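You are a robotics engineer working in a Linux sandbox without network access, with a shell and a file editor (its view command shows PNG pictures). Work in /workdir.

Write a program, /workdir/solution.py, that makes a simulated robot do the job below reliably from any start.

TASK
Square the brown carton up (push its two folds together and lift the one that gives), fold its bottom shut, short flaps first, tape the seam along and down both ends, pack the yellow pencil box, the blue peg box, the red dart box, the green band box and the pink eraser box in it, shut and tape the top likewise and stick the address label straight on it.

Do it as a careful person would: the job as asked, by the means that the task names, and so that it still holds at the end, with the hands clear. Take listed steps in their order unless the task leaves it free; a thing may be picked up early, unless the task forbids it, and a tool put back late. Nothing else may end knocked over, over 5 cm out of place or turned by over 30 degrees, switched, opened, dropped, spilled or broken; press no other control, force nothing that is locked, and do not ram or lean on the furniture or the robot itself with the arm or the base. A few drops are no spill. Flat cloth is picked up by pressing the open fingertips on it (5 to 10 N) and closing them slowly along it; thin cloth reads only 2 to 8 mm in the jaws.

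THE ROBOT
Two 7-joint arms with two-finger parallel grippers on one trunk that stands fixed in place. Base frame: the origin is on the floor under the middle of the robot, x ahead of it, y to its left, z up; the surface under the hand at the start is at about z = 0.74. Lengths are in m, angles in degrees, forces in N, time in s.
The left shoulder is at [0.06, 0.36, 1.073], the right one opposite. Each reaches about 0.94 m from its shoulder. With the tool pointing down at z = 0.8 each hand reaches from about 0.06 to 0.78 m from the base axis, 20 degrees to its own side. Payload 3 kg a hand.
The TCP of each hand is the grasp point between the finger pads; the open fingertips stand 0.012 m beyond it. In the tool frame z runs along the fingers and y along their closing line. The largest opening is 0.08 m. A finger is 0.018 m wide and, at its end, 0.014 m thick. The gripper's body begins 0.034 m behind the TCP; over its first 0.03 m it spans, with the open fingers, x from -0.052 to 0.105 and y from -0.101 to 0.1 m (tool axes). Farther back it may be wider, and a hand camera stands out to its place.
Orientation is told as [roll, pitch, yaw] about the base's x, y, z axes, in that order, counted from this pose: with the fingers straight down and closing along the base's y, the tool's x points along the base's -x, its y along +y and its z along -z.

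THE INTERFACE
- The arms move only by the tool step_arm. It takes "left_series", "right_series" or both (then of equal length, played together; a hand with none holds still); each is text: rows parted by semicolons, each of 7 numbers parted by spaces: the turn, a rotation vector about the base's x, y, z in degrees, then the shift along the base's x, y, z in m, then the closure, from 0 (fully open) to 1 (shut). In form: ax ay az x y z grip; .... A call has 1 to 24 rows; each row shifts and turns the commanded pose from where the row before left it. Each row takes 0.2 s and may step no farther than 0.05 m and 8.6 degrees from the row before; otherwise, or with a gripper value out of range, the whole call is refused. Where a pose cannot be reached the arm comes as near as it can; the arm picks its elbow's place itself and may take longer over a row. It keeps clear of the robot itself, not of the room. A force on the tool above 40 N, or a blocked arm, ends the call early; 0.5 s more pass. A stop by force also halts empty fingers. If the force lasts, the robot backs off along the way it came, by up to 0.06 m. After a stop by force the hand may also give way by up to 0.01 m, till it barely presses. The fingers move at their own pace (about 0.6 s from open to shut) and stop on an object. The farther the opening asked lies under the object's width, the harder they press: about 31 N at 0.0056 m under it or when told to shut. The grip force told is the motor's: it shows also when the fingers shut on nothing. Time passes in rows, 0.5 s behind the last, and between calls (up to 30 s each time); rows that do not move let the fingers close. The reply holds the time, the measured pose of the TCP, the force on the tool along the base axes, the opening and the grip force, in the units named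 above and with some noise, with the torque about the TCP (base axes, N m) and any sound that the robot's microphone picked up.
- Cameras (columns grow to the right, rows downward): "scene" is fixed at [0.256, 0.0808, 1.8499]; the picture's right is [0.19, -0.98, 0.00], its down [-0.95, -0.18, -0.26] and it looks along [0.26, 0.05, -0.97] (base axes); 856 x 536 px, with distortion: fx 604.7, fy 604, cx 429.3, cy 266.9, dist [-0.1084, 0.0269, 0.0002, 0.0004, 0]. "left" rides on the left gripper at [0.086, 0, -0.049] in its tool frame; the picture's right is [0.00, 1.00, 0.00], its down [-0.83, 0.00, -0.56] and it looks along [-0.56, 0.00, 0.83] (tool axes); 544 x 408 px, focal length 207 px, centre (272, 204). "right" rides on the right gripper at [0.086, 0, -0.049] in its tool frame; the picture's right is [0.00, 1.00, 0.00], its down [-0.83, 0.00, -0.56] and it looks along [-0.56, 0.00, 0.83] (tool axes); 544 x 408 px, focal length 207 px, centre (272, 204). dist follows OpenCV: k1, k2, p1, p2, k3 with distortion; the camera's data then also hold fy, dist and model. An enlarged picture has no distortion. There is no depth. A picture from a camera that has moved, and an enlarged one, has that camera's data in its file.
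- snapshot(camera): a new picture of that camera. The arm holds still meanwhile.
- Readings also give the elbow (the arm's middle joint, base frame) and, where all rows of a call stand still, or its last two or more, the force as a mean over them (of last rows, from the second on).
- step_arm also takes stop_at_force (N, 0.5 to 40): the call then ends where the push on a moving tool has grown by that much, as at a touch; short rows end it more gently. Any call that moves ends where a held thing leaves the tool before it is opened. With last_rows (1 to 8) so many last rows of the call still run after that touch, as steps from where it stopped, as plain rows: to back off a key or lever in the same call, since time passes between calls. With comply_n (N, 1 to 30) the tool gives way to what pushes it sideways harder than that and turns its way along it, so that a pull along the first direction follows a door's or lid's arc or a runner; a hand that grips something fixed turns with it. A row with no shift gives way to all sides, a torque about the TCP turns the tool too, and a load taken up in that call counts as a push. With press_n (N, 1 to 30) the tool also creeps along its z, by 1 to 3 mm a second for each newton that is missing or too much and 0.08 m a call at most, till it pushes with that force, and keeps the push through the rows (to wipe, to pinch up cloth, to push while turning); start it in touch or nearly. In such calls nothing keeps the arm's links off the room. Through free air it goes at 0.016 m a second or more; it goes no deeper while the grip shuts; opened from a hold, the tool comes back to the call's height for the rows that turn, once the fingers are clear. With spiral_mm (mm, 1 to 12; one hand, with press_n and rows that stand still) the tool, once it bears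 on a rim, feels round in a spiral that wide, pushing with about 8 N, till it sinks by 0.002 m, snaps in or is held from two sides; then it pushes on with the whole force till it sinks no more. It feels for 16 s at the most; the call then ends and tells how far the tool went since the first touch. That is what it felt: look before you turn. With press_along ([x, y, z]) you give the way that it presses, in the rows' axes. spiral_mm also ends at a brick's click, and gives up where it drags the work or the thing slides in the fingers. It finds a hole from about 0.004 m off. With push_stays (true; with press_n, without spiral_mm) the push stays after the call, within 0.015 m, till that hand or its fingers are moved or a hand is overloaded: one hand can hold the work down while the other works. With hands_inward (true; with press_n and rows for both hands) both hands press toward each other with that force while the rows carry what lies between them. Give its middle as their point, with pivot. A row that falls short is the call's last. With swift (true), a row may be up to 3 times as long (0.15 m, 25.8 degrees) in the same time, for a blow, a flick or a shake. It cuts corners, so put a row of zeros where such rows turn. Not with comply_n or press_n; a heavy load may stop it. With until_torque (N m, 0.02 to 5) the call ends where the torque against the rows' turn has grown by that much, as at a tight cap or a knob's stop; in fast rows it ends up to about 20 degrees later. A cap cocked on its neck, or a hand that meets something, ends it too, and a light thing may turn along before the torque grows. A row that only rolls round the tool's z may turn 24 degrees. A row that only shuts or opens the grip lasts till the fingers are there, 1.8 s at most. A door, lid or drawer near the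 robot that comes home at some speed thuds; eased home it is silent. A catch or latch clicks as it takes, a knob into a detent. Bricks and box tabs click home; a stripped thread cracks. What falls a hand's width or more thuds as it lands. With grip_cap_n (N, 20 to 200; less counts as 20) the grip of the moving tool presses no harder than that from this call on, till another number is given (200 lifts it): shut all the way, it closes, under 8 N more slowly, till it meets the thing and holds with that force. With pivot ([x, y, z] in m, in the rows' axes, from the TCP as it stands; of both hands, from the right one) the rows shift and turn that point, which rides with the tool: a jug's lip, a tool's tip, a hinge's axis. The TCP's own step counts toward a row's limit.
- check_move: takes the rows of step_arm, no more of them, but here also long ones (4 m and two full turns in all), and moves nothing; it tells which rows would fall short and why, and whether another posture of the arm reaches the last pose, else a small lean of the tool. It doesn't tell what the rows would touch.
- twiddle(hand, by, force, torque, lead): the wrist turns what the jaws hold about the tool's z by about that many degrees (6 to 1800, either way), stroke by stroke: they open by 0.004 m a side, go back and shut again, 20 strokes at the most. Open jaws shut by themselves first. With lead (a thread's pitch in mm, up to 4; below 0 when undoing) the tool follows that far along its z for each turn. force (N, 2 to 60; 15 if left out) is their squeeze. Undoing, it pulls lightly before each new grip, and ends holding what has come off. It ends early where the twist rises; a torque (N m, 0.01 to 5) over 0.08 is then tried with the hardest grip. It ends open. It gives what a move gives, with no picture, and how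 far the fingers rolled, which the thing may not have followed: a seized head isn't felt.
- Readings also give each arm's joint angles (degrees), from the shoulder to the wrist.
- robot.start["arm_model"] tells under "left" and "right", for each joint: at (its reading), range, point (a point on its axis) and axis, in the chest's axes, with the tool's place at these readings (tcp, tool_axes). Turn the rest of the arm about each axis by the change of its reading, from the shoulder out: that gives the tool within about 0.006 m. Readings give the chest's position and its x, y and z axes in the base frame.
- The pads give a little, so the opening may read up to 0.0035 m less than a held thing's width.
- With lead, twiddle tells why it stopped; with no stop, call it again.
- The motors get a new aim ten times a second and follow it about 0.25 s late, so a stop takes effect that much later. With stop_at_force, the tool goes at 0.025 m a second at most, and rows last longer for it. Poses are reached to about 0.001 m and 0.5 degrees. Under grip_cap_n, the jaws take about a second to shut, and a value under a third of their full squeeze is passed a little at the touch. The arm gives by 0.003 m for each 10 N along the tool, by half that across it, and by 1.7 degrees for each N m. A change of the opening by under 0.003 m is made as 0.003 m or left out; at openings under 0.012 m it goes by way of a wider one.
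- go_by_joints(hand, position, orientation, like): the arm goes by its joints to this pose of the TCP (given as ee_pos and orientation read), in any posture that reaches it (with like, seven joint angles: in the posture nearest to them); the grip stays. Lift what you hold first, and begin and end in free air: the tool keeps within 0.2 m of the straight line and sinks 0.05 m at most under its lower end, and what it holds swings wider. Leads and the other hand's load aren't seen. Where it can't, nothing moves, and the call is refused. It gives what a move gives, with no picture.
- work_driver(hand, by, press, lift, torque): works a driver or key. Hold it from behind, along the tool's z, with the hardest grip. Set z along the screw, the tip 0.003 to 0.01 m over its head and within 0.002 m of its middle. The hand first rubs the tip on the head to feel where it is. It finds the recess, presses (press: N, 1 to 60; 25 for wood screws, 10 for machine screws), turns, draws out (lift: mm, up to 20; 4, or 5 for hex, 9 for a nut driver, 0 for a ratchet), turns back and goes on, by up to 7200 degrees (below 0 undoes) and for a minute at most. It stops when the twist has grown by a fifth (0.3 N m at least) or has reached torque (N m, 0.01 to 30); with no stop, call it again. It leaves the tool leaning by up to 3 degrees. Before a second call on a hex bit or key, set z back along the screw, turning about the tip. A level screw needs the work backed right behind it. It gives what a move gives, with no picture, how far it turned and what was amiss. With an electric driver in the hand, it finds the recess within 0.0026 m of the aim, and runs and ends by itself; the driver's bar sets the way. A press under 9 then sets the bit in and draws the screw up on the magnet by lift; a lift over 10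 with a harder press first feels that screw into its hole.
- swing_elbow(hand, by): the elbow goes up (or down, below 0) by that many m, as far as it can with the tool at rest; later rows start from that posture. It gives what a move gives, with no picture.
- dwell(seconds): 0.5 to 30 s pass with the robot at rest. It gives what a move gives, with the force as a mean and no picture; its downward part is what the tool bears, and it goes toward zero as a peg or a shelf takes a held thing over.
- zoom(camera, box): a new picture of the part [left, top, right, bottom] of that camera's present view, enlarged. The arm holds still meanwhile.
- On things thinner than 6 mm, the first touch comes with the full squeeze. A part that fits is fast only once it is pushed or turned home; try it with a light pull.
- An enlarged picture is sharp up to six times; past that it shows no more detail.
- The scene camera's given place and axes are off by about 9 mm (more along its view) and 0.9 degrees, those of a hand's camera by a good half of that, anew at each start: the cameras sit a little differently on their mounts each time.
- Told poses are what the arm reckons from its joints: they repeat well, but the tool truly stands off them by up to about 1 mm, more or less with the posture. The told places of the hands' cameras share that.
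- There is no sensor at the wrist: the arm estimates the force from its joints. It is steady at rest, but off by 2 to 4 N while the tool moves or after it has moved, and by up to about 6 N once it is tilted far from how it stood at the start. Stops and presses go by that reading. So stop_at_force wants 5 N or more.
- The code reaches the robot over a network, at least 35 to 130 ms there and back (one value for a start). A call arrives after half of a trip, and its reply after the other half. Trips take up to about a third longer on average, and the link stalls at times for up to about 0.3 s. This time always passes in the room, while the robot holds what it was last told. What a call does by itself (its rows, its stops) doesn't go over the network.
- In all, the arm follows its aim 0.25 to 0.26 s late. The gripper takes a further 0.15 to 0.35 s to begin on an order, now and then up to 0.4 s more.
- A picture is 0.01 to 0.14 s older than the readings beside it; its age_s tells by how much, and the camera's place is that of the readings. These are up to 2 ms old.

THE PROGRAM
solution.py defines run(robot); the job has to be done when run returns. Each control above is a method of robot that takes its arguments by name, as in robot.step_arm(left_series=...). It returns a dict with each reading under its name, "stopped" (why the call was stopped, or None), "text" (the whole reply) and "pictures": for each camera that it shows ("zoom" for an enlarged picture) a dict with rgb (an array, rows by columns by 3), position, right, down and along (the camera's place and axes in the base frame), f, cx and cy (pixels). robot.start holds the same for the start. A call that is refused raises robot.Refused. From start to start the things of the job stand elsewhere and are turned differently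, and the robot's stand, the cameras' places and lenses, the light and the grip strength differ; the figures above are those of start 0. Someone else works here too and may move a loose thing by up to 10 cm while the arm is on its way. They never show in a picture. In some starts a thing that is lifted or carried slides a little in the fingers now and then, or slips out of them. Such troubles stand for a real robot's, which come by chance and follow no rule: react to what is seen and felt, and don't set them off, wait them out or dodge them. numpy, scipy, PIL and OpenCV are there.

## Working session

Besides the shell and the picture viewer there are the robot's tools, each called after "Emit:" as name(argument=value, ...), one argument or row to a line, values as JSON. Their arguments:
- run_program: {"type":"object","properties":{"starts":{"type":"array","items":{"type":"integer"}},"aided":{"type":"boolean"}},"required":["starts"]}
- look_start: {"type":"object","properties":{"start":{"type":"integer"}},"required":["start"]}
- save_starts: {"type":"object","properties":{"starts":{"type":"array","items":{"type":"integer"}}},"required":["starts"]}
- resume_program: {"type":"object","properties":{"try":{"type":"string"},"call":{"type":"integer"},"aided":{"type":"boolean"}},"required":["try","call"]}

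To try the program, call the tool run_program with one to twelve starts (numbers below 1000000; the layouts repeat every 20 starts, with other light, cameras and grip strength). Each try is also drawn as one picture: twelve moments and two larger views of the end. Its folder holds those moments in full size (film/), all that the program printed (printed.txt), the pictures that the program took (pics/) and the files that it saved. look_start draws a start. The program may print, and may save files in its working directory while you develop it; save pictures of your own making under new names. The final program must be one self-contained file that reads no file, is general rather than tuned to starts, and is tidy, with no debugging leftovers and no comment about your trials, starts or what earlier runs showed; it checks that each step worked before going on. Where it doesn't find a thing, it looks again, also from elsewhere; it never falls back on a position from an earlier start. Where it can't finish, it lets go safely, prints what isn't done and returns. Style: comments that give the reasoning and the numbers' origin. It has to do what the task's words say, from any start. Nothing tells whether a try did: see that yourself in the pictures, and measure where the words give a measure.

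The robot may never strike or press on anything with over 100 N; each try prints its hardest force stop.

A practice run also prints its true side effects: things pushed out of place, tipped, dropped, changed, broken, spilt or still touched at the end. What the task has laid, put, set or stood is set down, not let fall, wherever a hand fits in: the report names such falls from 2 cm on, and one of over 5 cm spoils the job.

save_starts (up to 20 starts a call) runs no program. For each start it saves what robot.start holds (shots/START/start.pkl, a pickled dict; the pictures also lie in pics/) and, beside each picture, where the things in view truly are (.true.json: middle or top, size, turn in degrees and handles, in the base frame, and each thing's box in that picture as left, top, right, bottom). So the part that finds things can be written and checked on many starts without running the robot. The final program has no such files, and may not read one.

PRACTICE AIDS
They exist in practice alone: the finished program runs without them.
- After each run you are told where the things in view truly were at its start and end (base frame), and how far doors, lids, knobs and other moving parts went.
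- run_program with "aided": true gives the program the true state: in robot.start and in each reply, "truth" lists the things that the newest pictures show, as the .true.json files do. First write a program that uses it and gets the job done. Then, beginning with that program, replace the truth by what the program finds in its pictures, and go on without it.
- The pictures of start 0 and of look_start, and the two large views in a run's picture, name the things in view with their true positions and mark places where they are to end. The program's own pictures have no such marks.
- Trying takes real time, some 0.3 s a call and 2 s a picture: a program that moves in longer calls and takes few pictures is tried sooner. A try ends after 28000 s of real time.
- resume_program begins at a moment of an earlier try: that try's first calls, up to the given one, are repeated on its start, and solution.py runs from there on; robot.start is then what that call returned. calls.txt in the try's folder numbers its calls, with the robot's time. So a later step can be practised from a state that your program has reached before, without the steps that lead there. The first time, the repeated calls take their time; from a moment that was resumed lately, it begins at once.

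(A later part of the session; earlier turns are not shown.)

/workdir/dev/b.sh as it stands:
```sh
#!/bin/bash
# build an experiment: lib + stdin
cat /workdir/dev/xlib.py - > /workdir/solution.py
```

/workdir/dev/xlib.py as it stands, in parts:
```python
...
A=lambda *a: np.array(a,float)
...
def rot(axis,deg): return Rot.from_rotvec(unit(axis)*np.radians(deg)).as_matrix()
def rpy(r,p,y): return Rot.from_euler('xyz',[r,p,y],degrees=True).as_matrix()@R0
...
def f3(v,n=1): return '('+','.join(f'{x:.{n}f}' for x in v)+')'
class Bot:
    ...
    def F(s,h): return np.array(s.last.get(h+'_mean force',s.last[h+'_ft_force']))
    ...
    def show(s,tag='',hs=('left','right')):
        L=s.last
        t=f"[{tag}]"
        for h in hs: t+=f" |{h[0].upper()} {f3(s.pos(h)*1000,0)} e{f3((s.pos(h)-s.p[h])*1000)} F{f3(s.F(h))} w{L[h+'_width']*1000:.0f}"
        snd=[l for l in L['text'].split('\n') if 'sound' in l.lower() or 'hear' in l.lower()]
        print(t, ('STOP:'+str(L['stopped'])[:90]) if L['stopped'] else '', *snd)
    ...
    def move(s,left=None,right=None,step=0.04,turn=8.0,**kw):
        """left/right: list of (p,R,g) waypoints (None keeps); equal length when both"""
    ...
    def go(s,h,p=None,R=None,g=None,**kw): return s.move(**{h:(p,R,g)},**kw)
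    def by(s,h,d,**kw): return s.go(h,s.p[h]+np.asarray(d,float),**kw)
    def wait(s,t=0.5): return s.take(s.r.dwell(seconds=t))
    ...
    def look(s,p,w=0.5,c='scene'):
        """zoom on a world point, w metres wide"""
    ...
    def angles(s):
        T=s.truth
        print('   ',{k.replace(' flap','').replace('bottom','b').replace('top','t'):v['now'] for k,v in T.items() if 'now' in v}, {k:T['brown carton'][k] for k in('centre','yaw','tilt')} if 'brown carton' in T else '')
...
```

Emit:
run_program(
  starts=[8],
  aided=true,
)

```text
start 8: the program ran to its end; ended at 13 s after 18 calls; force stops 0; side effects: kit carton is still touched; kit carton back is still touched; kit carton left is still touched; picture: runs/007_start8/film.png
truly, at the start (base frame, m): brown carton middle [0.478, 0.02, 0.742], turned -90.0 degrees; yellow pencil box middle [0.41, 0.441, 0.754], turned 4.0 degrees; brown carton inside top [0.438, 0.02, 0.813], turned -90.0 degrees; blue peg box middle [0.413, 0.356, 0.76], turned 4.0 degrees; red dart box middle [0.422, 0.272, 0.755], turned 4.0 degrees; green band box middle [0.521, 0.415, 0.761], turned 4.0 degrees; pink eraser box middle [0.528, 0.315, 0.757], turned 4.0 degrees; address label middle [0.522, -0.485, 0.815], turned -90.0 degrees; brown carton back top flap middle [0.559, -0.12, 0.751], turned to 0.0 degrees (shut 90.0, open 0.0); brown carton front top flap middle [0.559, 0.02, 0.742], turned to 0.0 degrees (shut 90.0, open 0.0); brown carton left top flap middle [0.555, 0.05, 0.748], turned to 0.0 degrees (shut 90.0, open 0.0); brown carton back wall middle [0.478, -0.12, 0.751], turned to 178.0 degrees (shut 90.0, open 0.0); brown carton left wall middle [0.478, 0.05, 0.748], turned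 to 2.0 degrees (shut 90.0, open 0.0); carton leaflet middle [0.788, -0.055, 0.873], turned -90.0 degrees; brown carton back bottom flap middle [0.397, -0.12, 0.751], turned to 0.0 degrees (shut 90.0, open 0.0); brown carton front bottom flap middle [0.397, 0.02, 0.742], turned to 0.0 degrees (shut 90.0, open 0.0)
truly, at the end (base frame, m): brown carton middle [0.478, 0.015, 0.776], turned -90.0 degrees; brown carton inside top [0.439, -0.009, 0.843], turned -90.0 degrees; blue peg box middle [0.413, 0.356, 0.76], turned 4.0 degrees; red dart box middle [0.422, 0.272, 0.755], turned 4.0 degrees; address label middle [0.522, -0.485, 0.815], turned -90.0 degrees; brown carton left wall middle [0.478, 0.039, 0.816], turned to 21.8 degrees (shut 90.0, open 0.0); red tape gun middle [0.504, -0.324, 0.769], turned 0.0 degrees; brown carton back wall middle [0.478, -0.126, 0.784], turned to 158.2 degrees (shut 90.0, open 0.0); brown carton left bottom flap middle [0.401, 0.039, 0.816], turned to 0.0 degrees (shut 90.0, open 0.0); brown carton left top flap middle [0.556, 0.039, 0.816], turned to 0.0 degrees (shut 90.0, open 0.0); brown carton right bottom flap middle [0.401, -0.149, 0.744], turned to -0.0 degrees (shut 90.0, open 0.0); brown carton back bottom flap middle [0.397, -0.126, 0.784], turned to 0.0 degrees (shut 90.0, open 0.0); brown carton back top flap middle [0.56, -0.126, 0.784], turned to 0.0 degrees (shut 90.0, open 0.0); brown carton front bottom flap middle [0.397, 0.016, 0.776], turned to 0.0 degrees (shut 90.0, open 0.0); brown carton front top flap middle [0.56, 0.015, 0.776], turned to 0.0 degrees (shut 90.0, open 0.0); grey stock tray middle [0.463, 0.36, 0.746], turned 4.0 degrees
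truly, parts that move: brown carton back top flap turns from 90 (shut) to 0 (open) degrees: 0 at the start, 0 to 0 on the way, 0 at the end; brown carton front top flap turns from 90 (shut) to 0 (open) degrees: 0 at the start, 0 to 0 on the way, 0 at the end; brown carton left top flap turns from 90 (shut) to 0 (open) degrees: 0 at the start, 0 to 0 on the way, 0 at the end; brown carton back wall turns from 90 (shut) to 0 (open) degrees: 178 at the start, 158.2 to 178 on the way, 158.2 at the end; brown carton left wall turns from 90 (shut) to 0 (open) degrees: 2 at the start, 2 to 21.8 on the way, 21.8 at the end; brown carton back bottom flap turns from 90 (shut) to 0 (open) degrees: 0 at the start, 0 to 0 on the way, 0 at the end; brown carton front bottom flap turns from 90 (shut) to 0 (open) degrees: 0 at the start, 0 to 0 on the way, 0 at the end; brown carton left bottom flap turns from 90 (shut) to 0 (open) degrees: 0 at the start, 0 to 0 on the way, 0 at the end
[0] |L (478,130,753) e(0.0,0.0,-0.1) F(1.7,1.0,-0.8) w40 |R (478,-229,753) e(0.4,0.1,-0.4) F(-1.4,1.6,1.7) w40 
[1] |L (478,129,753) e(0.1,0.6,-0.1) F(0.8,1.9,-1.0) w40 |R (478,-228,753) e(0.0,-0.2,-0.4) F(-1.0,0.1,1.7) w40 
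[2] |L (478,129,753) e(-0.2,2.2,-0.1) F(1.7,6.3,-1.0) w40 |R (478,-228,753) e(-0.2,-1.5,-0.5) F(-1.6,-4.8,2.1) w40 
[3] |L (478,128,753) e(0.0,3.5,-0.1) F(1.8,10.6,-0.2) w40 |R (478,-228,753) e(-0.2,-3.1,-0.5) F(-2.0,-8.1,2.9) w40 
[4] |L (478,128,753) e(0.0,4.9,-0.1) F(1.2,13.6,0.8) w40 |R (478,-228,753) e(-0.1,-4.6,-0.5) F(-1.4,-12.4,3.4) w40 
[5] |L (478,128,753) e(0.2,6.5,-0.1) F(0.8,16.3,1.4) w40 |R (478,-228,753) e(-0.2,-6.0,-0.5) F(-1.2,-15.0,3.4) w40 
[6] |L (478,128,753) e(0.2,8.0,-0.1) F(1.9,21.8,1.7) w40 |R (478,-228,753) e(-0.1,-7.4,-0.5) F(-2.1,-20.5,4.5) w40 
    {'left wall': 2.0, 'back wall': 178.0, 'left b': 0.0, 'left t': 0.0, 'back b': 0.0, 'back t': 0.0, 'front b': 0.0} {'centre': [0.478, 0.02, 0.742], 'yaw': -90.0, 'tilt': 0}
[2] |L (478,129,758) e(-0.1,8.5,-2.3) F(1.6,18.4,-1.1) w40 |R (478,-228,753) e(-0.1,-7.3,-0.8) F(-1.7,-19.8,4.0) w40 
[5] |L (478,128,768) e(0.0,8.6,-2.4) F(1.0,20.7,-1.1) w40 |R (478,-228,753) e(-0.1,-7.3,-0.9) F(-1.7,-20.0,3.6) w40 
    {'left wall': 6.2, 'back wall': 173.8, 'left b': 0.0, 'left t': 0.0, 'back b': 0.0, 'back t': 0.0, 'front b': 0.0} {'centre': [0.478, 0.021, 0.749], 'yaw': -90.0, 'tilt': 4}
[10] |L (478,126,787) e(-0.4,8.6,-1.1) F(0.5,22.5,-0.4) w40 |R (478,-228,753) e(-0.1,-7.5,-0.9) F(-2.2,-20.3,3.3) w40 
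[15] |L (478,122,805) e(0.0,8.6,-0.4) F(2.0,23.8,3.2) w40 |R (478,-228,753) e(-0.1,-7.8,-0.9) F(-2.1,-21.1,3.9) w40 
[20] |L (478,117,822) e(0.4,8.9,0.6) F(1.7,23.3,4.5) w40 |R (478,-229,753) e(-0.3,-8.3,-0.9) F(-2.2,-21.6,3.7) w40 
    {'left wall': 21.8, 'back wall': 158.2, 'left b': 0.0, 'left t': 0.0, 'right b': -0.0, 'back b': 0.0, 'back t': 0.0} {'centre': [0.478, 0.015, 0.776], 'yaw': -90.0, 'tilt': 20}
```

```bash
cd /workdir
dev/b.sh <<'E'
def run(robot):
    b=Bot(robot); C=A(.478,-.08,.83)
    RL=rpy(0,0,-90); RR=rpy(0,0,90)
    b.move(left=(A(.478,.14,.85),RL,.5),right=(A(.478,-.234,.87),RR,.5))
    b.move(left=(A(.478,.131,.7535),),right=(A(.478,-.231,.7535),))
    b.move(left=(A(.478,.1255,.7535),),right=(A(.478,-.2255,.7535),)); b.show('push')
    def arc(th,pre=.003):
        t=np.radians(th); return A(.478,-.08+.2*np.cos(t)+.009-pre+.003*np.sin(t),.7535-.004*min(th/30,1)+.2*np.sin(t))
    for th in (5,10,20,30,40,45):
        b.go('left',arc(th)); b.show(th)
    b.look(C,.5); b.angles()
    # tilt the stop away while it rides up
    for th in (50,60,70,80,90,100):
        b.go('left',arc(th,.002)); b.show(th)
        if th in (60,80,100): b.look(C,.5); b.angles()
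    b.by('left',(0,.1,.06),step=.01); b.wait(1); b.look(C,.5); b.angles()
    b.wait(10); b.look(C,.5); b.angles()
E
```

```text
(no output)
```

Emit:
run_program(
  starts=[8],
  aided=true,
)

```text
start 8: the program ran to its end; ended at 30 s after 24 calls; force stops 4, the hardest at 59 N; side effects: none; picture: runs/008_start8/film.png
truly, at the start (base frame, m): brown carton middle [0.478, 0.02, 0.742], turned -90.0 degrees; yellow pencil box middle [0.41, 0.441, 0.754], turned 4.0 degrees; brown carton inside top [0.438, 0.02, 0.813], turned -90.0 degrees; blue peg box middle [0.413, 0.356, 0.76], turned 4.0 degrees; red dart box middle [0.422, 0.272, 0.755], turned 4.0 degrees; green band box middle [0.521, 0.415, 0.761], turned 4.0 degrees; pink eraser box middle [0.528, 0.315, 0.757], turned 4.0 degrees; address label middle [0.522, -0.485, 0.815], turned -90.0 degrees; brown carton back top flap middle [0.559, -0.12, 0.751], turned to 0.0 degrees (shut 90.0, open 0.0); brown carton front top flap middle [0.559, 0.02, 0.742], turned to 0.0 degrees (shut 90.0, open 0.0); brown carton left top flap middle [0.555, 0.05, 0.748], turned to 0.0 degrees (shut 90.0, open 0.0); brown carton back wall middle [0.478, -0.12, 0.751], turned to 178.0 degrees (shut 90.0, open 0.0); brown carton left wall middle [0.478, 0.05, 0.748], turned to 2.0 degrees (shut 90.0, open 0.0); carton leaflet middle [0.788, -0.055, 0.873], turned -90.0 degrees; brown carton back bottom flap middle [0.397, -0.12, 0.751], turned to 0.0 degrees (shut 90.0, open 0.0); brown carton front bottom flap middle [0.397, 0.02, 0.742], turned to 0.0 degrees (shut 90.0, open 0.0)
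truly, at the end (base frame, m): brown carton middle [0.496, 0.004, 0.742], turned -92.0 degrees; yellow pencil box middle [0.41, 0.441, 0.754], turned 4.0 degrees; brown carton inside top [0.457, 0.006, 0.814], turned -92.0 degrees; blue peg box middle [0.413, 0.356, 0.76], turned 4.0 degrees; red dart box middle [0.422, 0.272, 0.755], turned 4.0 degrees; green band box middle [0.521, 0.415, 0.761], turned 4.0 degrees; pink eraser box middle [0.528, 0.315, 0.757], turned 4.0 degrees; red tape gun middle [0.504, -0.327, 0.769], turned 0.0 degrees; brown carton right wall middle [0.489, -0.16, 0.773], turned to 25.9 degrees (shut 90.0, open 0.0); brown carton right bottom flap middle [0.412, -0.156, 0.773], turned to 0.5 degrees (shut 90.0, open 0.0); brown carton right top flap middle [0.566, -0.162, 0.773], turned to 0.6 degrees (shut 90.0, open 0.0); brown carton back wall middle [0.491, -0.121, 0.807], turned to 154.1 degrees (shut 90.0, open 0.0); brown carton back bottom flap middle [0.409, -0.118, 0.806], turned to 1.1 degrees (shut 90.0, open 0.0); brown carton back top flap middle [0.572, -0.125, 0.807], turned to -0.0 degrees (shut 90.0, open 0.0); brown carton left wall middle [0.498, 0.042, 0.776], turned to 25.9 degrees (shut 90.0, open 0.0); label feeder middle [0.548, -0.485, 0.777], turned -90.0 degrees
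truly, parts that move: brown carton back top flap turns from 90 (shut) to 0 (open) degrees: 0 at the start, 0 to 0 on the way, -0 at the end; brown carton front top flap turns from 90 (shut) to 0 (open) degrees: 0 at the start, 0 to 0 on the way, 0 at the end; brown carton left top flap turns from 90 (shut) to 0 (open) degrees: 0 at the start, 0 to 0 on the way, 0 at the end; brown carton back wall turns from 90 (shut) to 0 (open) degrees: 178 at the start, 99.8 to 178 on the way, 154.1 at the end; brown carton left wall turns from 90 (shut) to 0 (open) degrees: 2 at the start, 2 to 80.2 on the way, 25.9 at the end; brown carton back bottom flap turns from 90 (shut) to 0 (open) degrees: 0 at the start, 0 to 3.9 on the way, 1.1 at the end; brown carton front bottom flap turns from 90 (shut) to 0 (open) degrees: 0 at the start, 0 to 0 on the way, 0 at the end; brown carton left bottom flap turns from 90 (shut) to 0 (open) degrees: 0 at the start, 0 to 3.1 on the way, 2 at the end
1) F(-1.8,-12.5,2.6) w40 
[30] |L (478,107,851) e(0.0,0.0,0.0) F(1.0,2.0,0.0) w40 |R (478,-231,752) e(-0.3,-5.7,-1.0) F(-0.6,-1.6,-0.7) w40 STOP:stopped in row 1 (right hand): the force on the tool passed its limit at 40 N (the reading
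[40] |L (478,83,879) e(0.4,1.8,0.9) F(1.1,9.2,4.7) w40 |R (478,-233,753) e(-0.4,-7.8,-0.9) F(-2.0,-7.7,-0.3) w40 
[45] |L (479,71,893) e(0.8,1.8,1.9) F(0.8,10.0,5.4) w40 |R (478,-233,753) e(-0.4,-7.8,-0.9) F(-2.1,-7.7,0.3) w40 
    {'left wall': 45.2, 'back wall': 134.8, 'left b': 0.0, 'left t': 0.0, 'right b': -0.0, 'back b': 0.0, 'back t': 0.0} {'centre': [0.479, -0.008, 0.811], 'yaw': -90.0, 'tilt': 43}
[50] |L (479,60,904) e(0.9,1.7,1.6) F(0.3,10.2,6.3) w40 |R (478,-234,753) e(-0.1,-8.0,-0.9) F(-1.7,-7.8,0.4) w40 
[60] |L (480,33,925) e(1.8,3.7,2.4) F(-0.3,16.2,7.1) w40 |R (479,-237,755) e(1.0,-11.2,1.4) F(-1.4,-17.1,7.2) w40 
    {'left wall': 58.0, 'right wall': 58.0, 'back wall': 122.0, 'left b': 0.0, 'left t': 0.0, 'right b': 0.0, 'back b': 0.0} {'centre': [0.48, -0.026, 0.827], 'yaw': -90.0, 'tilt': 58}
[70] |L (481,2,944) e(2.7,4.0,6.7) F(0.3,18.9,15.4) w40 |R (480,-239,759) e(2.3,-13.9,5.6) F(-3.5,-26.3,15.8) w40 
[80] |L (484,-10,950) e(0.0,0.0,0.0) F(1.6,3.8,2.9) w40 |R (481,-241,761) e(3.3,-15.6,7.4) F(-1.4,-1.7,2.7) w40 STOP:stopped in row 1 (left hand): the force on the tool passed its limit at 44 N (the readings
    {'left wall': 76.5, 'back wall': 103.5, 'right wall': 76.5, 'left b': 1.4, 'left t': 0.0, 'back t': 0.0, 'back b': 1.2} {'centre': [0.484, -0.041, 0.84], 'yaw': -91.0, 'tilt': 76}
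[90] |L (490,-20,952) e(0.0,0.0,0.0) F(3.6,6.5,2.4) w40 |R (482,-246,761) e(3.7,-20.7,7.5) F(0.1,-4.7,-0.8) w40 STOP:stopped in row 2 (left hand): the force on the tool passed its limit at 59 N (the readings
[100] |L (496,-28,954) e(0.0,0.0,0.0) F(0.4,3.1,0.4) w40 |R (480,-252,762) e(2.0,-26.0,8.1) F(-2.7,-1.1,1.8) w40 STOP:stopped in row 3 (left hand): the force on the tool passed its limit at 43 N (the readings
    {'left wall': 80.2, 'back wall': 99.8, 'left b': 2.0, 'right wall': 80.2, 'left t': 0.0, 'back t': 0.0, 'back b': 2.8} {'centre': [0.497, -0.053, 0.842], 'yaw': -92.0, 'tilt': 80}
    {'right b': 0.5, 'right t': 0.6, 'back wall': 154.1, 'back b': 1.1, 'back t': -0.0, 'left wall': 25.9} {'centre': [0.496, 0.004, 0.742], 'yaw': -92.0, 'tilt': 0}
    {'right b': 0.5, 'right t': 0.6, 'back wall': 154.1, 'back b': 1.1, 'back t': -0.0, 'left wall': 25.9} {'centre': [0.496, 0.004, 0.742], 'yaw': -92.0, 'tilt': 0}
```

```bash
cd /workdir; python3 dev/mont.py last 3 440
```

```text
/workdir/runs/008_start8 6 (1320, 552)
```

View /workdir/pics/m.png

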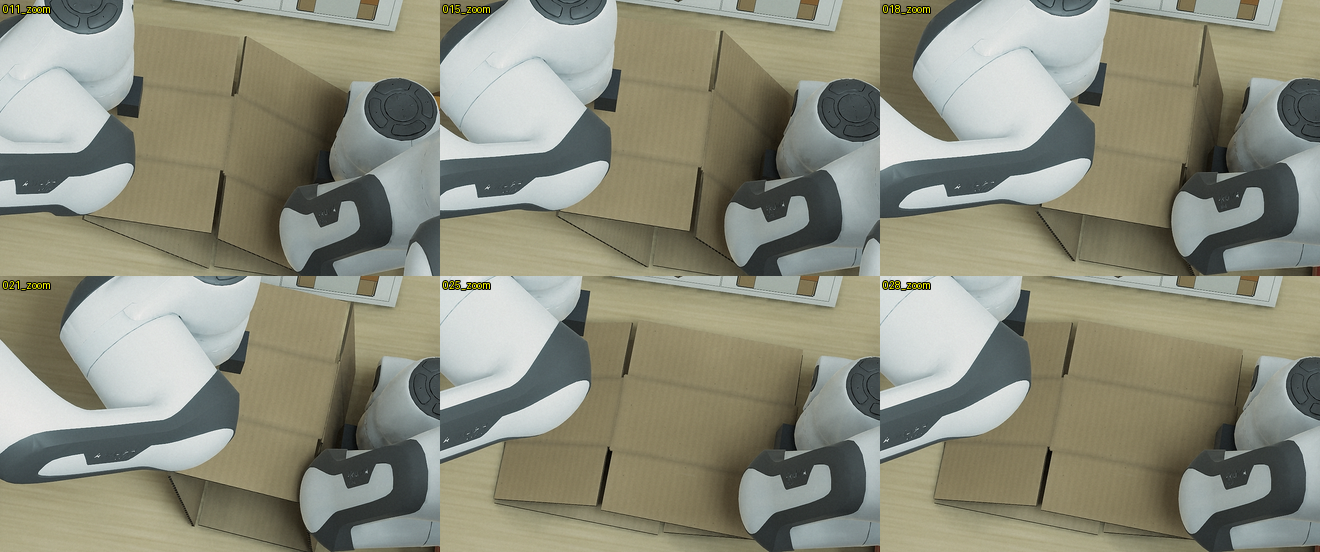

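```bash
cd /workdir; head -5 runs/008_start8/printed.txt | cut -c1-200; dev/b.sh <<'E'
def run(robot):
    b=Bot(robot); C=A(.43,-.12,.81)
    b.move(left=(A(.40,.3,1.0),rpy(0,0,0),1),right=(b.p['right']+A(0,0,.15),None,1))
    def see(tag):
        b.look(C,.4); T=b.truth; print(tag,[T.get(k,{}).get('now') for k in('back bottom flap','back wall')],T.get('back bottom flap',{}).get('pivot'),f3(b.F('right')))
        return T
    T=see('0'); piv=np.array(T['back bottom flap']['pivot']); piv[1]=-.16
    b.go('right',piv+A(-.06,0,.06),rpy(0,0,0))
    for th in (15,30,50):
        d=.04; b.go('right',piv+A(-d-.009,0,.02)); b.go('right',piv+A(-d-.009,0,.014-d*np.tan(np.radians(th))),step=.01); b.wait(1); see(f'in {th}')
        b.go('right',piv+A(-d-.009,0,.05),step=.01); b.wait(1); see('  rest')
    b.go('right',piv+A(-.12,0,.03)); b.go('right',piv+A(-.1,0,-.045),rpy(0,-45,0)@rot(Z,180)); b.show('under',['right'])
    b.go('right',piv+A(-.06,0,-.045),step=.01); b.show('under',['right'])
    b.go('right',piv+A(-.058,0,0),step=.01); see('out')
    b.go('right',piv+A(-.045,0,.03),step=.01); see('out')
    b.go('right',piv+A(-.1,0,.03),step=.01); see('  rest')
    for th in (90,135,165):
        b.go('right',piv+A(-.1,0,-.02),step=.03); b.go('right',piv+A(-.06,0,-.02),step=.01)
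        for a in range(0,th+1,15):
            t=np.radians(a-20 if a<100 else a-25); b.go('right',piv+A(-.058*np.cos(t),0,.058*np.sin(t)),step=.02)
        see(f'out {th}')
        b.by('right',(0,0,.04)); b.go('right',piv+A(-.1,0,.09),step=.02); b.wait(1); see('  rest')
E
```

```text
[push] |L (478,129,752) e(-0.3,3.3,-1.0) F(1.3,9.0,1.2) w40 |R (478,-228,753) e(-0.3,-2.8,-0.4) F(-0.8,-6.7,2.4) w40 
[5] |L (478,128,769) e(-0.2,2.9,-1.6) F(0.5,10.1,-2.9) w40 |R (478,-228,753) e(0.0,-3.0,-0.8) F(0.6,-7.4,1.7) w40 
[10] |L (478,127,786) e(-0.4,3.7,-1.4) F(2.1,8.9,-1.7) w40 |R (478,-229,753) e(-0.2,-3.2,-0.9) F(0.2,-7.7,2.2) w40 
[20] |L (478,121,818) e(-0.3,6.0,-0.8) F(1.9,15.4,0.3) w40 |R (477,-231,752) e(-0.6,-5.1,-1.1) F(-1.8,-12.5,2.6) w40 
[30] |L (478,107,851) e(0.0,0.0,0.0) F(1.0,2.0,0.0) w40 |R (478,-231,752) e(-0.3,-5.7,-1.0) F(-0.6,-1.6,-0.7) w40 STOP:stopped in row 1 (right hand): the force on the tool passed its limit at 40 N (th
```

Emit:
resume_program(
  try="008_start8",
  call=24,
  aided=true,
)

```text
start 8: the program ran to its end; ended at 112 s after 84 calls; force stops 4, the hardest at 59 N; side effects: none; picture: runs/009_start8/film.png
truly, at the start (base frame, m): brown carton middle [0.478, 0.02, 0.742], turned -90.0 degrees; yellow pencil box middle [0.41, 0.441, 0.754], turned 4.0 degrees; brown carton inside top [0.438, 0.02, 0.813], turned -90.0 degrees; blue peg box middle [0.413, 0.356, 0.76], turned 4.0 degrees; red dart box middle [0.422, 0.272, 0.755], turned 4.0 degrees; green band box middle [0.521, 0.415, 0.761], turned 4.0 degrees; pink eraser box middle [0.528, 0.315, 0.757], turned 4.0 degrees; address label middle [0.522, -0.485, 0.815], turned -90.0 degrees; brown carton back top flap middle [0.559, -0.12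, 0.751], turned to 0.0 degrees (shut 90.0, open 0.0); brown carton front top flap middle [0.559, 0.02, 0.742], turned to 0.0 degrees (shut 90.0, open 0.0); brown carton left top flap middle [0.555, 0.05, 0.748], turned to 0.0 degrees (shut 90.0, open 0.0); brown carton back wall middle [0.478, -0.12, 0.751], turned to 178.0 degrees (shut 90.0, open 0.0); brown carton left wall middle [0.478, 0.05, 0.748], turned to 2.0 degrees (shut 90.0, open 0.0); carton leaflet middle [0.788, -0.055, 0.873], turned -90.0 degrees; brown carton back bottom flap middle [0.397, -0.12, 0.751], turned to 0.0 degrees (shut 90.0, open 0.0); brown carton front bottom flap middle [0.397, 0.02, 0.742], turned to 0.0 degrees (shut 90.0, open 0.0)
truly, at the end (base frame, m): brown carton middle [0.506, 0.025, 0.742], turned -88.0 degrees; yellow pencil box middle [0.41, 0.441, 0.754], turned 4.0 degrees; brown carton inside top [0.467, 0.023, 0.813], turned -88.0 degrees; blue peg box middle [0.413, 0.356, 0.76], turned 4.0 degrees; red dart box middle [0.422, 0.272, 0.755], turned 4.0 degrees; green band box middle [0.521, 0.415, 0.761], turned 4.0 degrees; pink eraser box middle [0.528, 0.315, 0.757], turned 4.0 degrees; address label middle [0.522, -0.485, 0.815], turned -90.0 degrees; brown carton back bottom flap middle [0.43, -0.116, 0.767], turned to 1.0 degrees (shut 90.0, open 0.0); brown carton right bottom flap middle [0.435, -0.147, 0.753], turned to -0.3 degrees (shut 90.0, open 0.0); brown carton back wall middle [0.511, -0.113, 0.768], turned to 170.9 degrees (shut 90.0, open 0.0); grey stock tray middle [0.463, 0.36, 0.746], turned 4.0 degrees; brown carton back top flap middle [0.593, -0.11, 0.768], turned to 0.0 degrees (shut 90.0, open 0.0); red tape gun middle [0.504, -0.327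, 0.769], turned 0.0 degrees; brown carton front bottom flap middle [0.425, 0.022, 0.742], turned to 0.0 degrees (shut 90.0, open 0.0); brown carton left bottom flap middle [0.428, 0.053, 0.756], turned to 0.6 degrees (shut 90.0, open 0.0)
truly, parts that move: brown carton back top flap turns from 90 (shut) to 0 (open) degrees: 0 at the start, 0 to 0 on the way, 0 at the end; brown carton front top flap turns from 90 (shut) to 0 (open) degrees: 0 at the start, 0 to 0 on the way, 0 at the end; brown carton left top flap turns from 90 (shut) to 0 (open) degrees: 0 at the start, 0 to 0.1 on the way, 0.1 at the end; brown carton back wall turns from 90 (shut) to 0 (open) degrees: 178 at the start, 99.8 to 178 on the way, 170.9 at the end; brown carton left wall turns from 90 (shut) to 0 (open) degrees: 2 at the start, 2 to 80.2 on the way, 9.1 at the end; brown carton back bottom flap turns from 90 (shut) to 0 (open) degrees: 0 at the start, 0 to 3.9 on the way, 1 at the end; brown carton front bottom flap turns from 90 (shut) to 0 (open) degrees: 0 at the start, 0 to 0 on the way, 0 at the end; brown carton left bottom flap turns from 90 (shut) to 0 (open) degrees: 0 at the start, 0 to 3.1 on the way, 0.6 at the end
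0 [1.1, 154.1] [0.445, -0.12, 0.807] (0.8,-0.4,-1.1)
in 15 [1.1, 158.9] [0.445, -0.122, 0.796] (-0.1,1.9,-0.7)
  rest [1.1, 158.9] [0.445, -0.122, 0.796] (-1.4,1.5,-0.5)
in 30 [1.1, 163.9] [0.445, -0.123, 0.785] (1.4,1.8,0.9)
  rest [1.1, 163.9] [0.445, -0.123, 0.785] (1.2,1.9,-0.6)
in 50 [1.0, 173.3] [0.445, -0.125, 0.761] (0.6,3.0,2.6)
  rest [1.0, 170.9] [0.445, -0.124, 0.768] (0.6,2.4,0.5)
[under] |R (342,-160,775) e(-2.6,-0.3,13.3) F(1.3,0.8,-1.8) w0 
[under] |R (383,-161,775) e(-2.4,-1.0,13.1) F(-3.7,1.0,1.3) w0 
out [1.0, 170.9] [0.466, -0.115, 0.768] (-2.1,0.2,-0.3)
out [1.0, 170.9] [0.466, -0.115, 0.768] (0.1,0.5,0.2)
  rest [1.0, 170.9] [0.466, -0.115, 0.768] (-2.0,2.1,0.5)
out 90 [1.0, 170.9] [0.466, -0.115, 0.768] (-0.7,0.5,0.7)
  rest [1.0, 170.9] [0.466, -0.115, 0.768] (-0.7,0.7,-1.1)
out 135 [1.0, 170.9] [0.466, -0.115, 0.768] (-1.6,1.0,-0.8)
  rest [1.0, 170.9] [0.466, -0.115, 0.768] (-2.2,1.2,0.6)
out 165 [1.0, 170.9] [0.466, -0.115, 0.768] (0.0,0.5,0.7)
  rest [1.0, 170.9] [0.466, -0.115, 0.768] (-1.8,1.9,-0.5)
```

```bash
cd /workdir
dev/b.sh <<'E'
def run(robot):
    b=Bot(robot); C=A(.478,-.08,.83); t=.0035; x=.478
    RL=rpy(0,0,-90); RR=rpy(0,0,-90)
    b.move(left=(A(x,.14,.85),RL,.5),right=(A(x,-.234,.87),RR,.5))
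    b.move(left=(A(x,.131,.7535),),right=(A(x,-.231,.7535),))
    def st(th,ps,pre,m=-.08,tilt=0,dz=0):
        th,ps=np.radians([th,ps]); o=t*max(np.sin(ps),np.sin(th-ps))
        L=A(x,m+.2*np.cos(ps)+o-pre,.7415+.2*np.sin(ps)); R=A(x,m-.14*np.cos(th-ps)-o+pre,max(.7415,.7415+.14*np.sin(th-ps)-dz))
        Q=rot(X,-tilt)@RL
        return (L-Q@A(-.009,0,.012)+A(0,0,.018*np.sin(np.radians(tilt))),Q),(R-RR@A(.009,0,.012),RR)
    def to(*a,**k):
        l,r=st(*a,**k); b.move(left=l,right=r,step=.012); b.show(a)
    to(2,0,.003); to(8,8,.003); to(14,14,.002); to(22,14,.001,dz=.003); to(30,12,0,dz=.005); to(36,6,0,dz=.006); to(40,0,0,dz=.008)
    b.look(C,.5); b.angles()
    to(50,0,0,m=-.095,tilt=10,dz=.01); to(60,0,0,m=-.11,tilt=20,dz=.01); to(70,0,0,m=-.125,tilt=28,dz=.01); to(80,0,0,m=-.125,tilt=30,dz=.01)
    b.look(C,.5); b.angles()
    for th in(70,60,50,40):
        to(th,0,0,m=-.125,tilt=30,dz=.01)
        b.look(C,.5); b.angles()
E
```

```text
(no output)
```

Emit:
run_program(
  starts=[8],
  aided=true,
)

```text
start 8: the program ran to its end; ended at 22 s after 23 calls; force stops 0; side effects: none; picture: runs/010_start8/film.png
truly, at the start (base frame, m): brown carton middle [0.478, 0.02, 0.742], turned -90.0 degrees; yellow pencil box middle [0.41, 0.441, 0.754], turned 4.0 degrees; brown carton inside top [0.438, 0.02, 0.813], turned -90.0 degrees; blue peg box middle [0.413, 0.356, 0.76], turned 4.0 degrees; red dart box middle [0.422, 0.272, 0.755], turned 4.0 degrees; green band box middle [0.521, 0.415, 0.761], turned 4.0 degrees; pink eraser box middle [0.528, 0.315, 0.757], turned 4.0 degrees; address label middle [0.522, -0.485, 0.815], turned -90.0 degrees; brown carton back top flap middle [0.559, -0.12, 0.751], turned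 to 0.0 degrees (shut 90.0, open 0.0); brown carton front top flap middle [0.559, 0.02, 0.742], turned to 0.0 degrees (shut 90.0, open 0.0); brown carton left top flap middle [0.555, 0.05, 0.748], turned to 0.0 degrees (shut 90.0, open 0.0); brown carton back wall middle [0.478, -0.12, 0.751], turned to 178.0 degrees (shut 90.0, open 0.0); brown carton left wall middle [0.478, 0.05, 0.748], turned to 2.0 degrees (shut 90.0, open 0.0); carton leaflet middle [0.788, -0.055, 0.873], turned -90.0 degrees; brown carton back bottom flap middle [0.397, -0.12, 0.751], turned to 0.0 degrees (shut 90.0, open 0.0); brown carton front bottom flap middle [0.397, 0.02, 0.742], turned to 0.0 degrees (shut 90.0, open 0.0)
truly, at the end (base frame, m): brown carton middle [0.477, -0.018, 0.742], turned -90.0 degrees; yellow pencil box middle [0.41, 0.441, 0.754], turned 4.0 degrees; brown carton inside top [0.437, -0.018, 0.813], turned -90.0 degrees; blue peg box middle [0.413, 0.356, 0.76], turned 4.0 degrees; red dart box middle [0.422, 0.272, 0.755], turned 4.0 degrees; green band box middle [0.521, 0.415, 0.761], turned 4.0 degrees; pink eraser box middle [0.528, 0.315, 0.757], turned 4.0 degrees; address label middle [0.522, -0.485, 0.815], turned -90.0 degrees; brown carton left wall middle [0.477, 0.013, 0.748], turned to 2.0 degrees (shut 90.0, open 0.0); brown carton left top flap middle [0.554, 0.013, 0.748], turned to 0.1 degrees (shut 90.0, open 0.0); brown carton left bottom flap middle [0.4, 0.013, 0.748], turned to 0.0 degrees (shut 90.0, open 0.0); red tape gun middle [0.504, -0.324, 0.769], turned 0.0 degrees; brown carton back wall middle [0.477, -0.157, 0.751], turned to 178.0 degrees (shut 90.0, open 0.0); brown carton front top flap middle [0.558, -0.018, 0.742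], turned to 0.1 degrees (shut 90.0, open 0.0); brown carton front bottom flap middle [0.396, -0.017, 0.742], turned to 0.1 degrees (shut 90.0, open 0.0); brown carton back top flap middle [0.558, -0.158, 0.751], turned to 0.0 degrees (shut 90.0, open 0.0)
truly, parts that move: brown carton back top flap turns from 90 (shut) to 0 (open) degrees: 0 at the start, 0 to 0 on the way, 0 at the end; brown carton front top flap turns from 90 (shut) to 0 (open) degrees: 0 at the start, 0 to 0.1 on the way, 0.1 at the end; brown carton left top flap turns from 90 (shut) to 0 (open) degrees: 0 at the start, 0 to 0.1 on the way, 0.1 at the end; brown carton back wall turns from 90 (shut) to 0 (open) degrees: 178 at the start, 178 to 178 on the way, 178 at the end; brown carton left wall turns from 90 (shut) to 0 (open) degrees: 2 at the start, 2 to 2.1 on the way, 2 at the end; brown carton back bottom flap turns from 90 (shut) to 0 (open) degrees: 0 at the start, 0 to 0.3 on the way, 0.3 at the end; brown carton front bottom flap turns from 90 (shut) to 0 (open) degrees: 0 at the start, -0.1 to 0.1 on the way, 0.1 at the end; brown carton left bottom flap turns from 90 (shut) to 0 (open) degrees: 0 at the start, 0 to 0.2 on the way, 0 at the end
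,-0.8) w40 
[(30, 12, 0)] |L (478,130,794) e(-0.1,4.2,-0.9) F(2.1,10.4,-0.5) w40 |R (477,-227,790) e(-0.6,-3.7,-1.7) F(-0.7,-10.2,0.2) w40 
[(36, 6, 0)] |L (478,130,774) e(0.0,-0.1,-0.3) F(1.5,-0.8,1.1) w40 |R (478,-212,817) e(-0.5,0.1,-0.8) F(0.5,1.1,0.9) w40 
[(40, 0, 0)] |L (478,131,760) e(0.0,-0.6,6.0) F(-2.8,1.3,17.5) w40 |R (478,-198,836) e(-0.1,0.2,0.1) F(-1.2,2.9,1.4) w40 
    {'left wall': 2.1, 'left b': 0.0, 'left t': 0.1, 'back wall': 178.0, 'front b': 0.1, 'front t': 0.1, 'back b': 0.3, 'back t': 0.0} {'centre': [0.478, 0.024, 0.742], 'yaw': -90.0, 'tilt': 0}
[(50, 0, 0)] |L (479,119,758) e(0.8,0.3,3.0) F(0.1,3.7,8.3) w40 |R (478,-197,850) e(-0.3,-0.1,-0.2) F(-2.9,1.3,1.4) w40 
[(60, 0, 0)] |L (478,106,757) e(0.3,0.4,0.7) F(2.0,2.2,1.6) w40 |R (478,-193,864) e(-0.5,-0.9,-0.5) F(-2.7,2.3,-0.5) w40 
[(70, 0, 0)] |L (478,91,756) e(-0.3,-0.5,-0.1) F(1.6,0.1,1.6) w40 |R (478,-185,875) e(0.3,0.1,-0.1) F(-1.1,2.1,-0.6) w40 
[(80, 0, 0)] |L (478,92,756) e(-0.3,0.2,-0.2) F(0.9,0.6,-0.1) w40 |R (478,-163,881) e(0.2,-1.5,-0.4) F(-0.6,1.9,2.2) w40 
    {'left wall': 2.0, 'left t': 0.1, 'left b': 0.0, 'back wall': 178.0, 'front t': 0.1, 'front b': 0.1, 'back t': 0.0, 'back b': 0.3} {'centre': [0.477, -0.018, 0.742], 'yaw': -90.0, 'tilt': 0}
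[(70, 0, 0)] |L (478,92,756) e(-0.3,0.4,-0.2) F(0.9,0.6,-0.1) w40 |R (478,-185,874) e(-0.5,-0.1,-0.9) F(0.0,1.8,2.6) w40 
    {'left wall': 2.0, 'left t': 0.1, 'left b': 0.0, 'back wall': 178.0, 'front t': 0.1, 'front b': 0.1, 'back t': 0.0, 'back b': 0.3} {'centre': [0.477, -0.018, 0.742], 'yaw': -90.0, 'tilt': 0}
[(60, 0, 0)] |L (478,91,756) e(0.0,-0.4,-0.3) F(1.0,0.5,-0.3) w40 |R (478,-207,864) e(0.1,-0.2,-0.8) F(-1.1,1.1,-1.0) w40 
    {'left wall': 2.0, 'left t': 0.1, 'left b': 0.0, 'back wall': 178.0, 'front t': 0.1, 'front b': 0.1, 'back t': 0.0, 'back b': 0.3} {'centre': [0.477, -0.018, 0.742], 'yaw': -90.0, 'tilt': 0}
[(50, 0, 0)] |L (478,91,756) e(-0.1,-0.1,-0.2) F(1.0,0.3,-0.3) w40 |R (478,-227,851) e(-0.1,-0.1,-0.1) F(-1.8,2.6,0.2) w40 
    {'left wall': 2.0, 'left t': 0.1, 'left b': 0.0, 'back wall': 178.0, 'front t': 0.1, 'front b': 0.1, 'back t': 0.0} {'centre': [0.477, -0.018, 0.742], 'yaw': -90.0, 'tilt': 0}
[(40, 0, 0)] |L (478,91,756) e(0.0,0.4,-0.3) F(0.7,0.7,-0.4) w40 |R (478,-243,833) e(-0.1,0.4,-0.4) F(0.6,2.5,-0.8) w40 
    {'left wall': 2.0, 'left t': 0.1, 'left b': 0.0, 'back wall': 178.0, 'front t': 0.1, 'front b': 0.1, 'back t': 0.0} {'centre': [0.477, -0.018, 0.742], 'yaw': -90.0, 'tilt': 0}
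```

```bash
cd /workdir; head -5 runs/010_start8/printed.txt | cut -c1-200; python3 dev/mont.py last 4 340 film
```

```text
[(2, 0, 0.003)] |L (478,129,752) e(-0.2,2.6,-1.1) F(1.4,6.7,-0.4) w40 |R (478,-228,757) e(0.0,-2.2,-1.1) F(-2.0,-3.0,1.6) w40 
[(8, 8, 0.003)] |L (477,127,780) e(-0.6,2.9,-1.0) F(2.0,6.8,-2.1) w40 |R (478,-229,752) e(0.2,-2.3,-1.2) F(-1.8,-6.1,0.3) w40 
[(14, 14, 0.002)] |L (478,124,800) e(-0.5,2.6,-1.4) F(1.1,6.9,-1.0) w40 |R (478,-230,753) e(-0.3,-2.0,-0.9) F(-2.1,-5.7,-0.1) w40 
[(22, 14, 0.001)] |L (478,126,801) e(-0.3,2.9,-1.0) F(0.6,6.0,-1.4) w40 |R (477,-230,768) e(-0.8,-2.6,-1.6) F(-0.5,-6.5,-0.8) w40 
[(30, 12, 0)] |L (478,130,794) e(-0.1,4.2,-0.9) F(2.1,10.4,-0.5) w40 |R (477,-227,790) e(-0.6,-3.7,-1.7) F(-0.7,-10.2,0.2) w40 
/workdir/runs/010_start8 12 (1360, 636)
```

```bash
cd /workdir
dev/b.sh <<'E'
def run(robot):
    b=Bot(robot); C=A(.478,-.04,.8); x=.478
    R0_=rpy(0,0,-90)
    b.move(left=(A(x,.14,.85),R0_,.5),right=(A(x,-.234,.87),R0_,.5))
    b.move(left=(A(x,.16,.76),),right=(A(x,-.232,.754),)); b.by('right',(0,.035,0),step=.01)
    b.look(C,.5); yc=b.truth['brown carton']['centre'][1]
    for F,tl,tr,zl,zr in[(15,0,0,1,1),(20,0,0,1,1),(28,0,0,1,1),(20,0,0,1,8.5),(12,0,0,1,8.5),(20,0,25,1,1),(12,0,25,1,1),(20,10,25,1,1),(12,10,25,1,1),(20,10,0,1,1),(20,0,-10,1,1),(20,-10,0,1,1)]:
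        QL=rot(X,-tl)@R0_; QR=rot(X,tr)@R0_
        def L(y,z=0): return A(x,y,.74+zl/1000+z+.018*max(0,np.sin(np.radians(tl))))-QL@A(-.009,0,.012)
        def R(y,z=0): return A(x,y,.74+zr/1000+z+.018*max(0,np.sin(np.radians(tr))))-QR@A(.009,0,.012)
        yl,yr=yc+.1,yc-.24
        b.move(left=(L(yl+.008,.02),QL),right=(R(yr-.008,.02),QR))
        b.move(left=(L(yl+.005),QL),right=(R(yr-.005),QR))
        d=F/2600
        b.move(left=(L(yl-d),),right=(R(yr+d),),step=.003); f0=b.F('left')[1]
        b.look(C,.5); a0=b.truth['back wall']['now']
        b.go('left',L(yl-d-.001,.03),step=.006); f1=b.F('left')[1]
        b.look(C,.5); T=b.truth
        print(F,tl,tr,zl,zr,'F',f0,f1,'ang',a0,T['back wall']['now'],'tilt',T['brown carton']['tilt'],b.last['stopped'])
        b.go('left',L(yl-d),step=.01)
        b.move(left=(L(yl+.005),QL),right=(R(yr-.005),QR))
        b.move(left=(L(yl+.005,.05),R0_),right=(R(yr-.005,.03),R0_))
        b.go('left',A(x,yc-.04,.80)); b.go('left',A(x,yc-.04,.762),step=.015); b.go('left',A(x,yc-.04,.79))
        b.look(C,.5); yc=b.truth['brown carton']['centre'][1]; print('    reset',b.truth['back wall']['now'],yc)
E
```

```text
(no output)
```

Emit:
run_program(
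  starts=[8],
  aided=true,
)

```text
start 8: the program ran to its end; ended at 154 s after 160 calls; force stops 2, the hardest at 40 N; side effects: none; picture: runs/011_start8/film.png
truly, at the start (base frame, m): brown carton middle [0.478, 0.02, 0.742], turned -90.0 degrees; yellow pencil box middle [0.41, 0.441, 0.754], turned 4.0 degrees; brown carton inside top [0.438, 0.02, 0.813], turned -90.0 degrees; blue peg box middle [0.413, 0.356, 0.76], turned 4.0 degrees; red dart box middle [0.422, 0.272, 0.755], turned 4.0 degrees; green band box middle [0.521, 0.415, 0.761], turned 4.0 degrees; pink eraser box middle [0.528, 0.315, 0.757], turned 4.0 degrees; address label middle [0.522, -0.485, 0.815], turned -90.0 degrees; brown carton back top flap middle [0.559, -0.12, 0.751], turned to 0.0 degrees (shut 90.0, open 0.0); brown carton front top flap middle [0.559, 0.02, 0.742], turned to 0.0 degrees (shut 90.0, open 0.0); brown carton left top flap middle [0.555, 0.05, 0.748], turned to 0.0 degrees (shut 90.0, open 0.0); brown carton back wall middle [0.478, -0.12, 0.751], turned to 178.0 degrees (shut 90.0, open 0.0); brown carton left wall middle [0.478, 0.05, 0.748], turned to 2.0 degrees (shut 90.0, open 0.0); carton leaflet middle [0.788, -0.055, 0.873], turned -90.0 degrees; brown carton back bottom flap middle [0.397, -0.12, 0.751], turned to 0.0 degrees (shut 90.0, open 0.0); brown carton front bottom flap middle [0.397, 0.02, 0.742], turned to 0.0 degrees (shut 90.0, open 0.0)
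truly, at the end (base frame, m): brown carton middle [0.482, 0.034, 0.742], turned -90.0 degrees; yellow pencil box middle [0.41, 0.441, 0.754], turned 4.0 degrees; brown carton inside top [0.443, 0.034, 0.813], turned -90.0 degrees; blue peg box middle [0.413, 0.356, 0.76], turned 4.0 degrees; red dart box middle [0.422, 0.272, 0.755], turned 4.0 degrees; green band box middle [0.521, 0.415, 0.761], turned 4.0 degrees; pink eraser box middle [0.528, 0.315, 0.757], turned 4.0 degrees; address label middle [0.522, -0.485, 0.815], turned -90.0 degrees; brown carton left wall middle [0.482, 0.064, 0.748], turned to 2.0 degrees (shut 90.0, open 0.0); brown carton front bottom flap middle [0.401, 0.034, 0.742], turned to 0.1 degrees (shut 90.0, open 0.0); brown carton front top flap middle [0.564, 0.033, 0.742], turned to 0.4 degrees (shut 90.0, open 0.0); brown carton back wall middle [0.482, -0.106, 0.751], turned to 178.0 degrees (shut 90.0, open 0.0); brown carton left bottom flap middle [0.405, 0.064, 0.748], turned to 0.0 degrees (shut 90.0, open 0.0); brown carton left top flap middle [0.56, 0.063, 0.748], turned to -0.2 degrees (shut 90.0, open 0.0); red tape gun middle [0.505, -0.325, 0.769], turned 0.0 degrees; brown carton back bottom flap middle [0.4, -0.106, 0.751], turned to 0.0 degrees (shut 90.0, open 0.0)
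truly, parts that move: brown carton back top flap turns from 90 (shut) to 0 (open) degrees: 0 at the start, 0 to 0 on the way, 0 at the end; brown carton front top flap turns from 90 (shut) to 0 (open) degrees: 0 at the start, 0 to 0.4 on the way, 0.4 at the end; brown carton left top flap turns from 90 (shut) to 0 (open) degrees: 0 at the start, -0.2 to 0 on the way, -0.2 at the end; brown carton back wall turns from 90 (shut) to 0 (open) degrees: 178 at the start, 169.3 to 178 on the way, 178 at the end; brown carton left wall turns from 90 (shut) to 0 (open) degrees: 2 at the start, 2 to 10.7 on the way, 2 at the end; brown carton back bottom flap turns from 90 (shut) to 0 (open) degrees: 0 at the start, 0 to 0 on the way, 0 at the end; brown carton front bottom flap turns from 90 (shut) to 0 (open) degrees: 0 at the start, 0 to 0.1 on the way, 0.1 at the end; brown carton left bottom flap turns from 90 (shut) to 0 (open) degrees: 0 at the start, 0 to 0 on the way, 0 at the end
15 0 0 1 1 F 13.3 13.6 ang 178.0 178.0 tilt 5 None
    reset 178.0 0.052
20 0 0 1 1 F 19.2 19.1 ang 178.0 177.8 tilt 5 None
    reset 178.0 0.052
28 0 0 1 1 F 27.1 24.8 ang 178.0 170.0 tilt 8 None
    reset 178.0 0.052
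20 0 0 1 8.5 F 17.7 17.0 ang 178.0 170.3 tilt 8 None
    reset 178.0 0.051
12 0 0 1 8.5 F 10.3 9.8 ang 178.0 178.0 tilt 5 None
    reset 178.0 0.05
20 0 25 1 1 F 16.5 14.6 ang 177.8 169.5 tilt 8 None
    reset 178.0 0.048
12 0 25 1 1 F 8.7 9.6 ang 178.0 177.4 tilt 5 None
    reset 178.0 0.046
20 10 25 1 1 F 18.2 16.5 ang 177.9 169.3 tilt 9 None
    reset 178.0 0.043
12 10 25 1 1 F 12.3 10.2 ang 177.9 169.5 tilt 9 None
    reset 178.0 0.041
20 10 0 1 1 F 20.1 19.5 ang 178.0 169.7 tilt 9 None
    reset 178.0 0.039
20 0 -10 1 1 F 20.0 21.7 ang 178.0 178.0 tilt 5 None
    reset 178.0 0.037
20 -10 0 1 1 F 20.9 19.2 ang 178.0 178.0 tilt 5 None
    reset 178.0 0.034
```

```bash
cd /workdir
dev/b.sh <<'E'
def run(robot):
    b=Bot(robot); C=A(.478,-.08,.83); t=.0035; x=.478
    R0_=rpy(0,0,-90)
    b.move(left=(A(x,.14,.85),R0_,.5),right=(A(x,-.234,.87),R0_,.5))
    def st(th,ps,pre,m=-.08,tl=10,dz=0):
        th,ps=np.radians([th,ps]); o=t*max(np.sin(ps),np.sin(th-ps))
        L=A(x,m+.2*np.cos(ps)+o-pre,.741+.2*np.sin(ps)+.018*np.sin(np.radians(tl))); R=A(x,m-.14*np.cos(th-ps)-o+pre,.7435+.14*np.sin(th-ps)-dz)
        Q=rot(X,-tl)@R0_
        return (L-Q@A(-.009,0,.012),Q),(R-R0_@A(.009,0,.012),R0_)
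    def to(*a,**k):
        l,r=st(*a,**k); b.move(left=l,right=r,step=.012); b.show(a)
    to(2,0,-.005); to(2,0,.009); to(10,8,.009); to(16,14,.003); to(22,14,.001,dz=.003); to(30,12,0,dz=.005); to(36,6,0,dz=.006); to(40,0,0,dz=.008)
    b.look(C,.5); b.angles()
    to(50,0,0,m=-.095,tl=10,dz=.01); to(60,0,0,m=-.11,tl=20,dz=.01); to(70,0,0,m=-.125,tl=28,dz=.01); to(80,0,0,m=-.125,tl=30,dz=.01)
    b.look(C,.5); b.angles()
    for th in(70,60,50,40):
        l,r=st(th,0,0,m=-.125,tl=30,dz=.01); b.move(right=r,step=.008)
        b.look(C,.5); print(th,b.truth['back wall']['now'])
E
```

```text
(no output)
```

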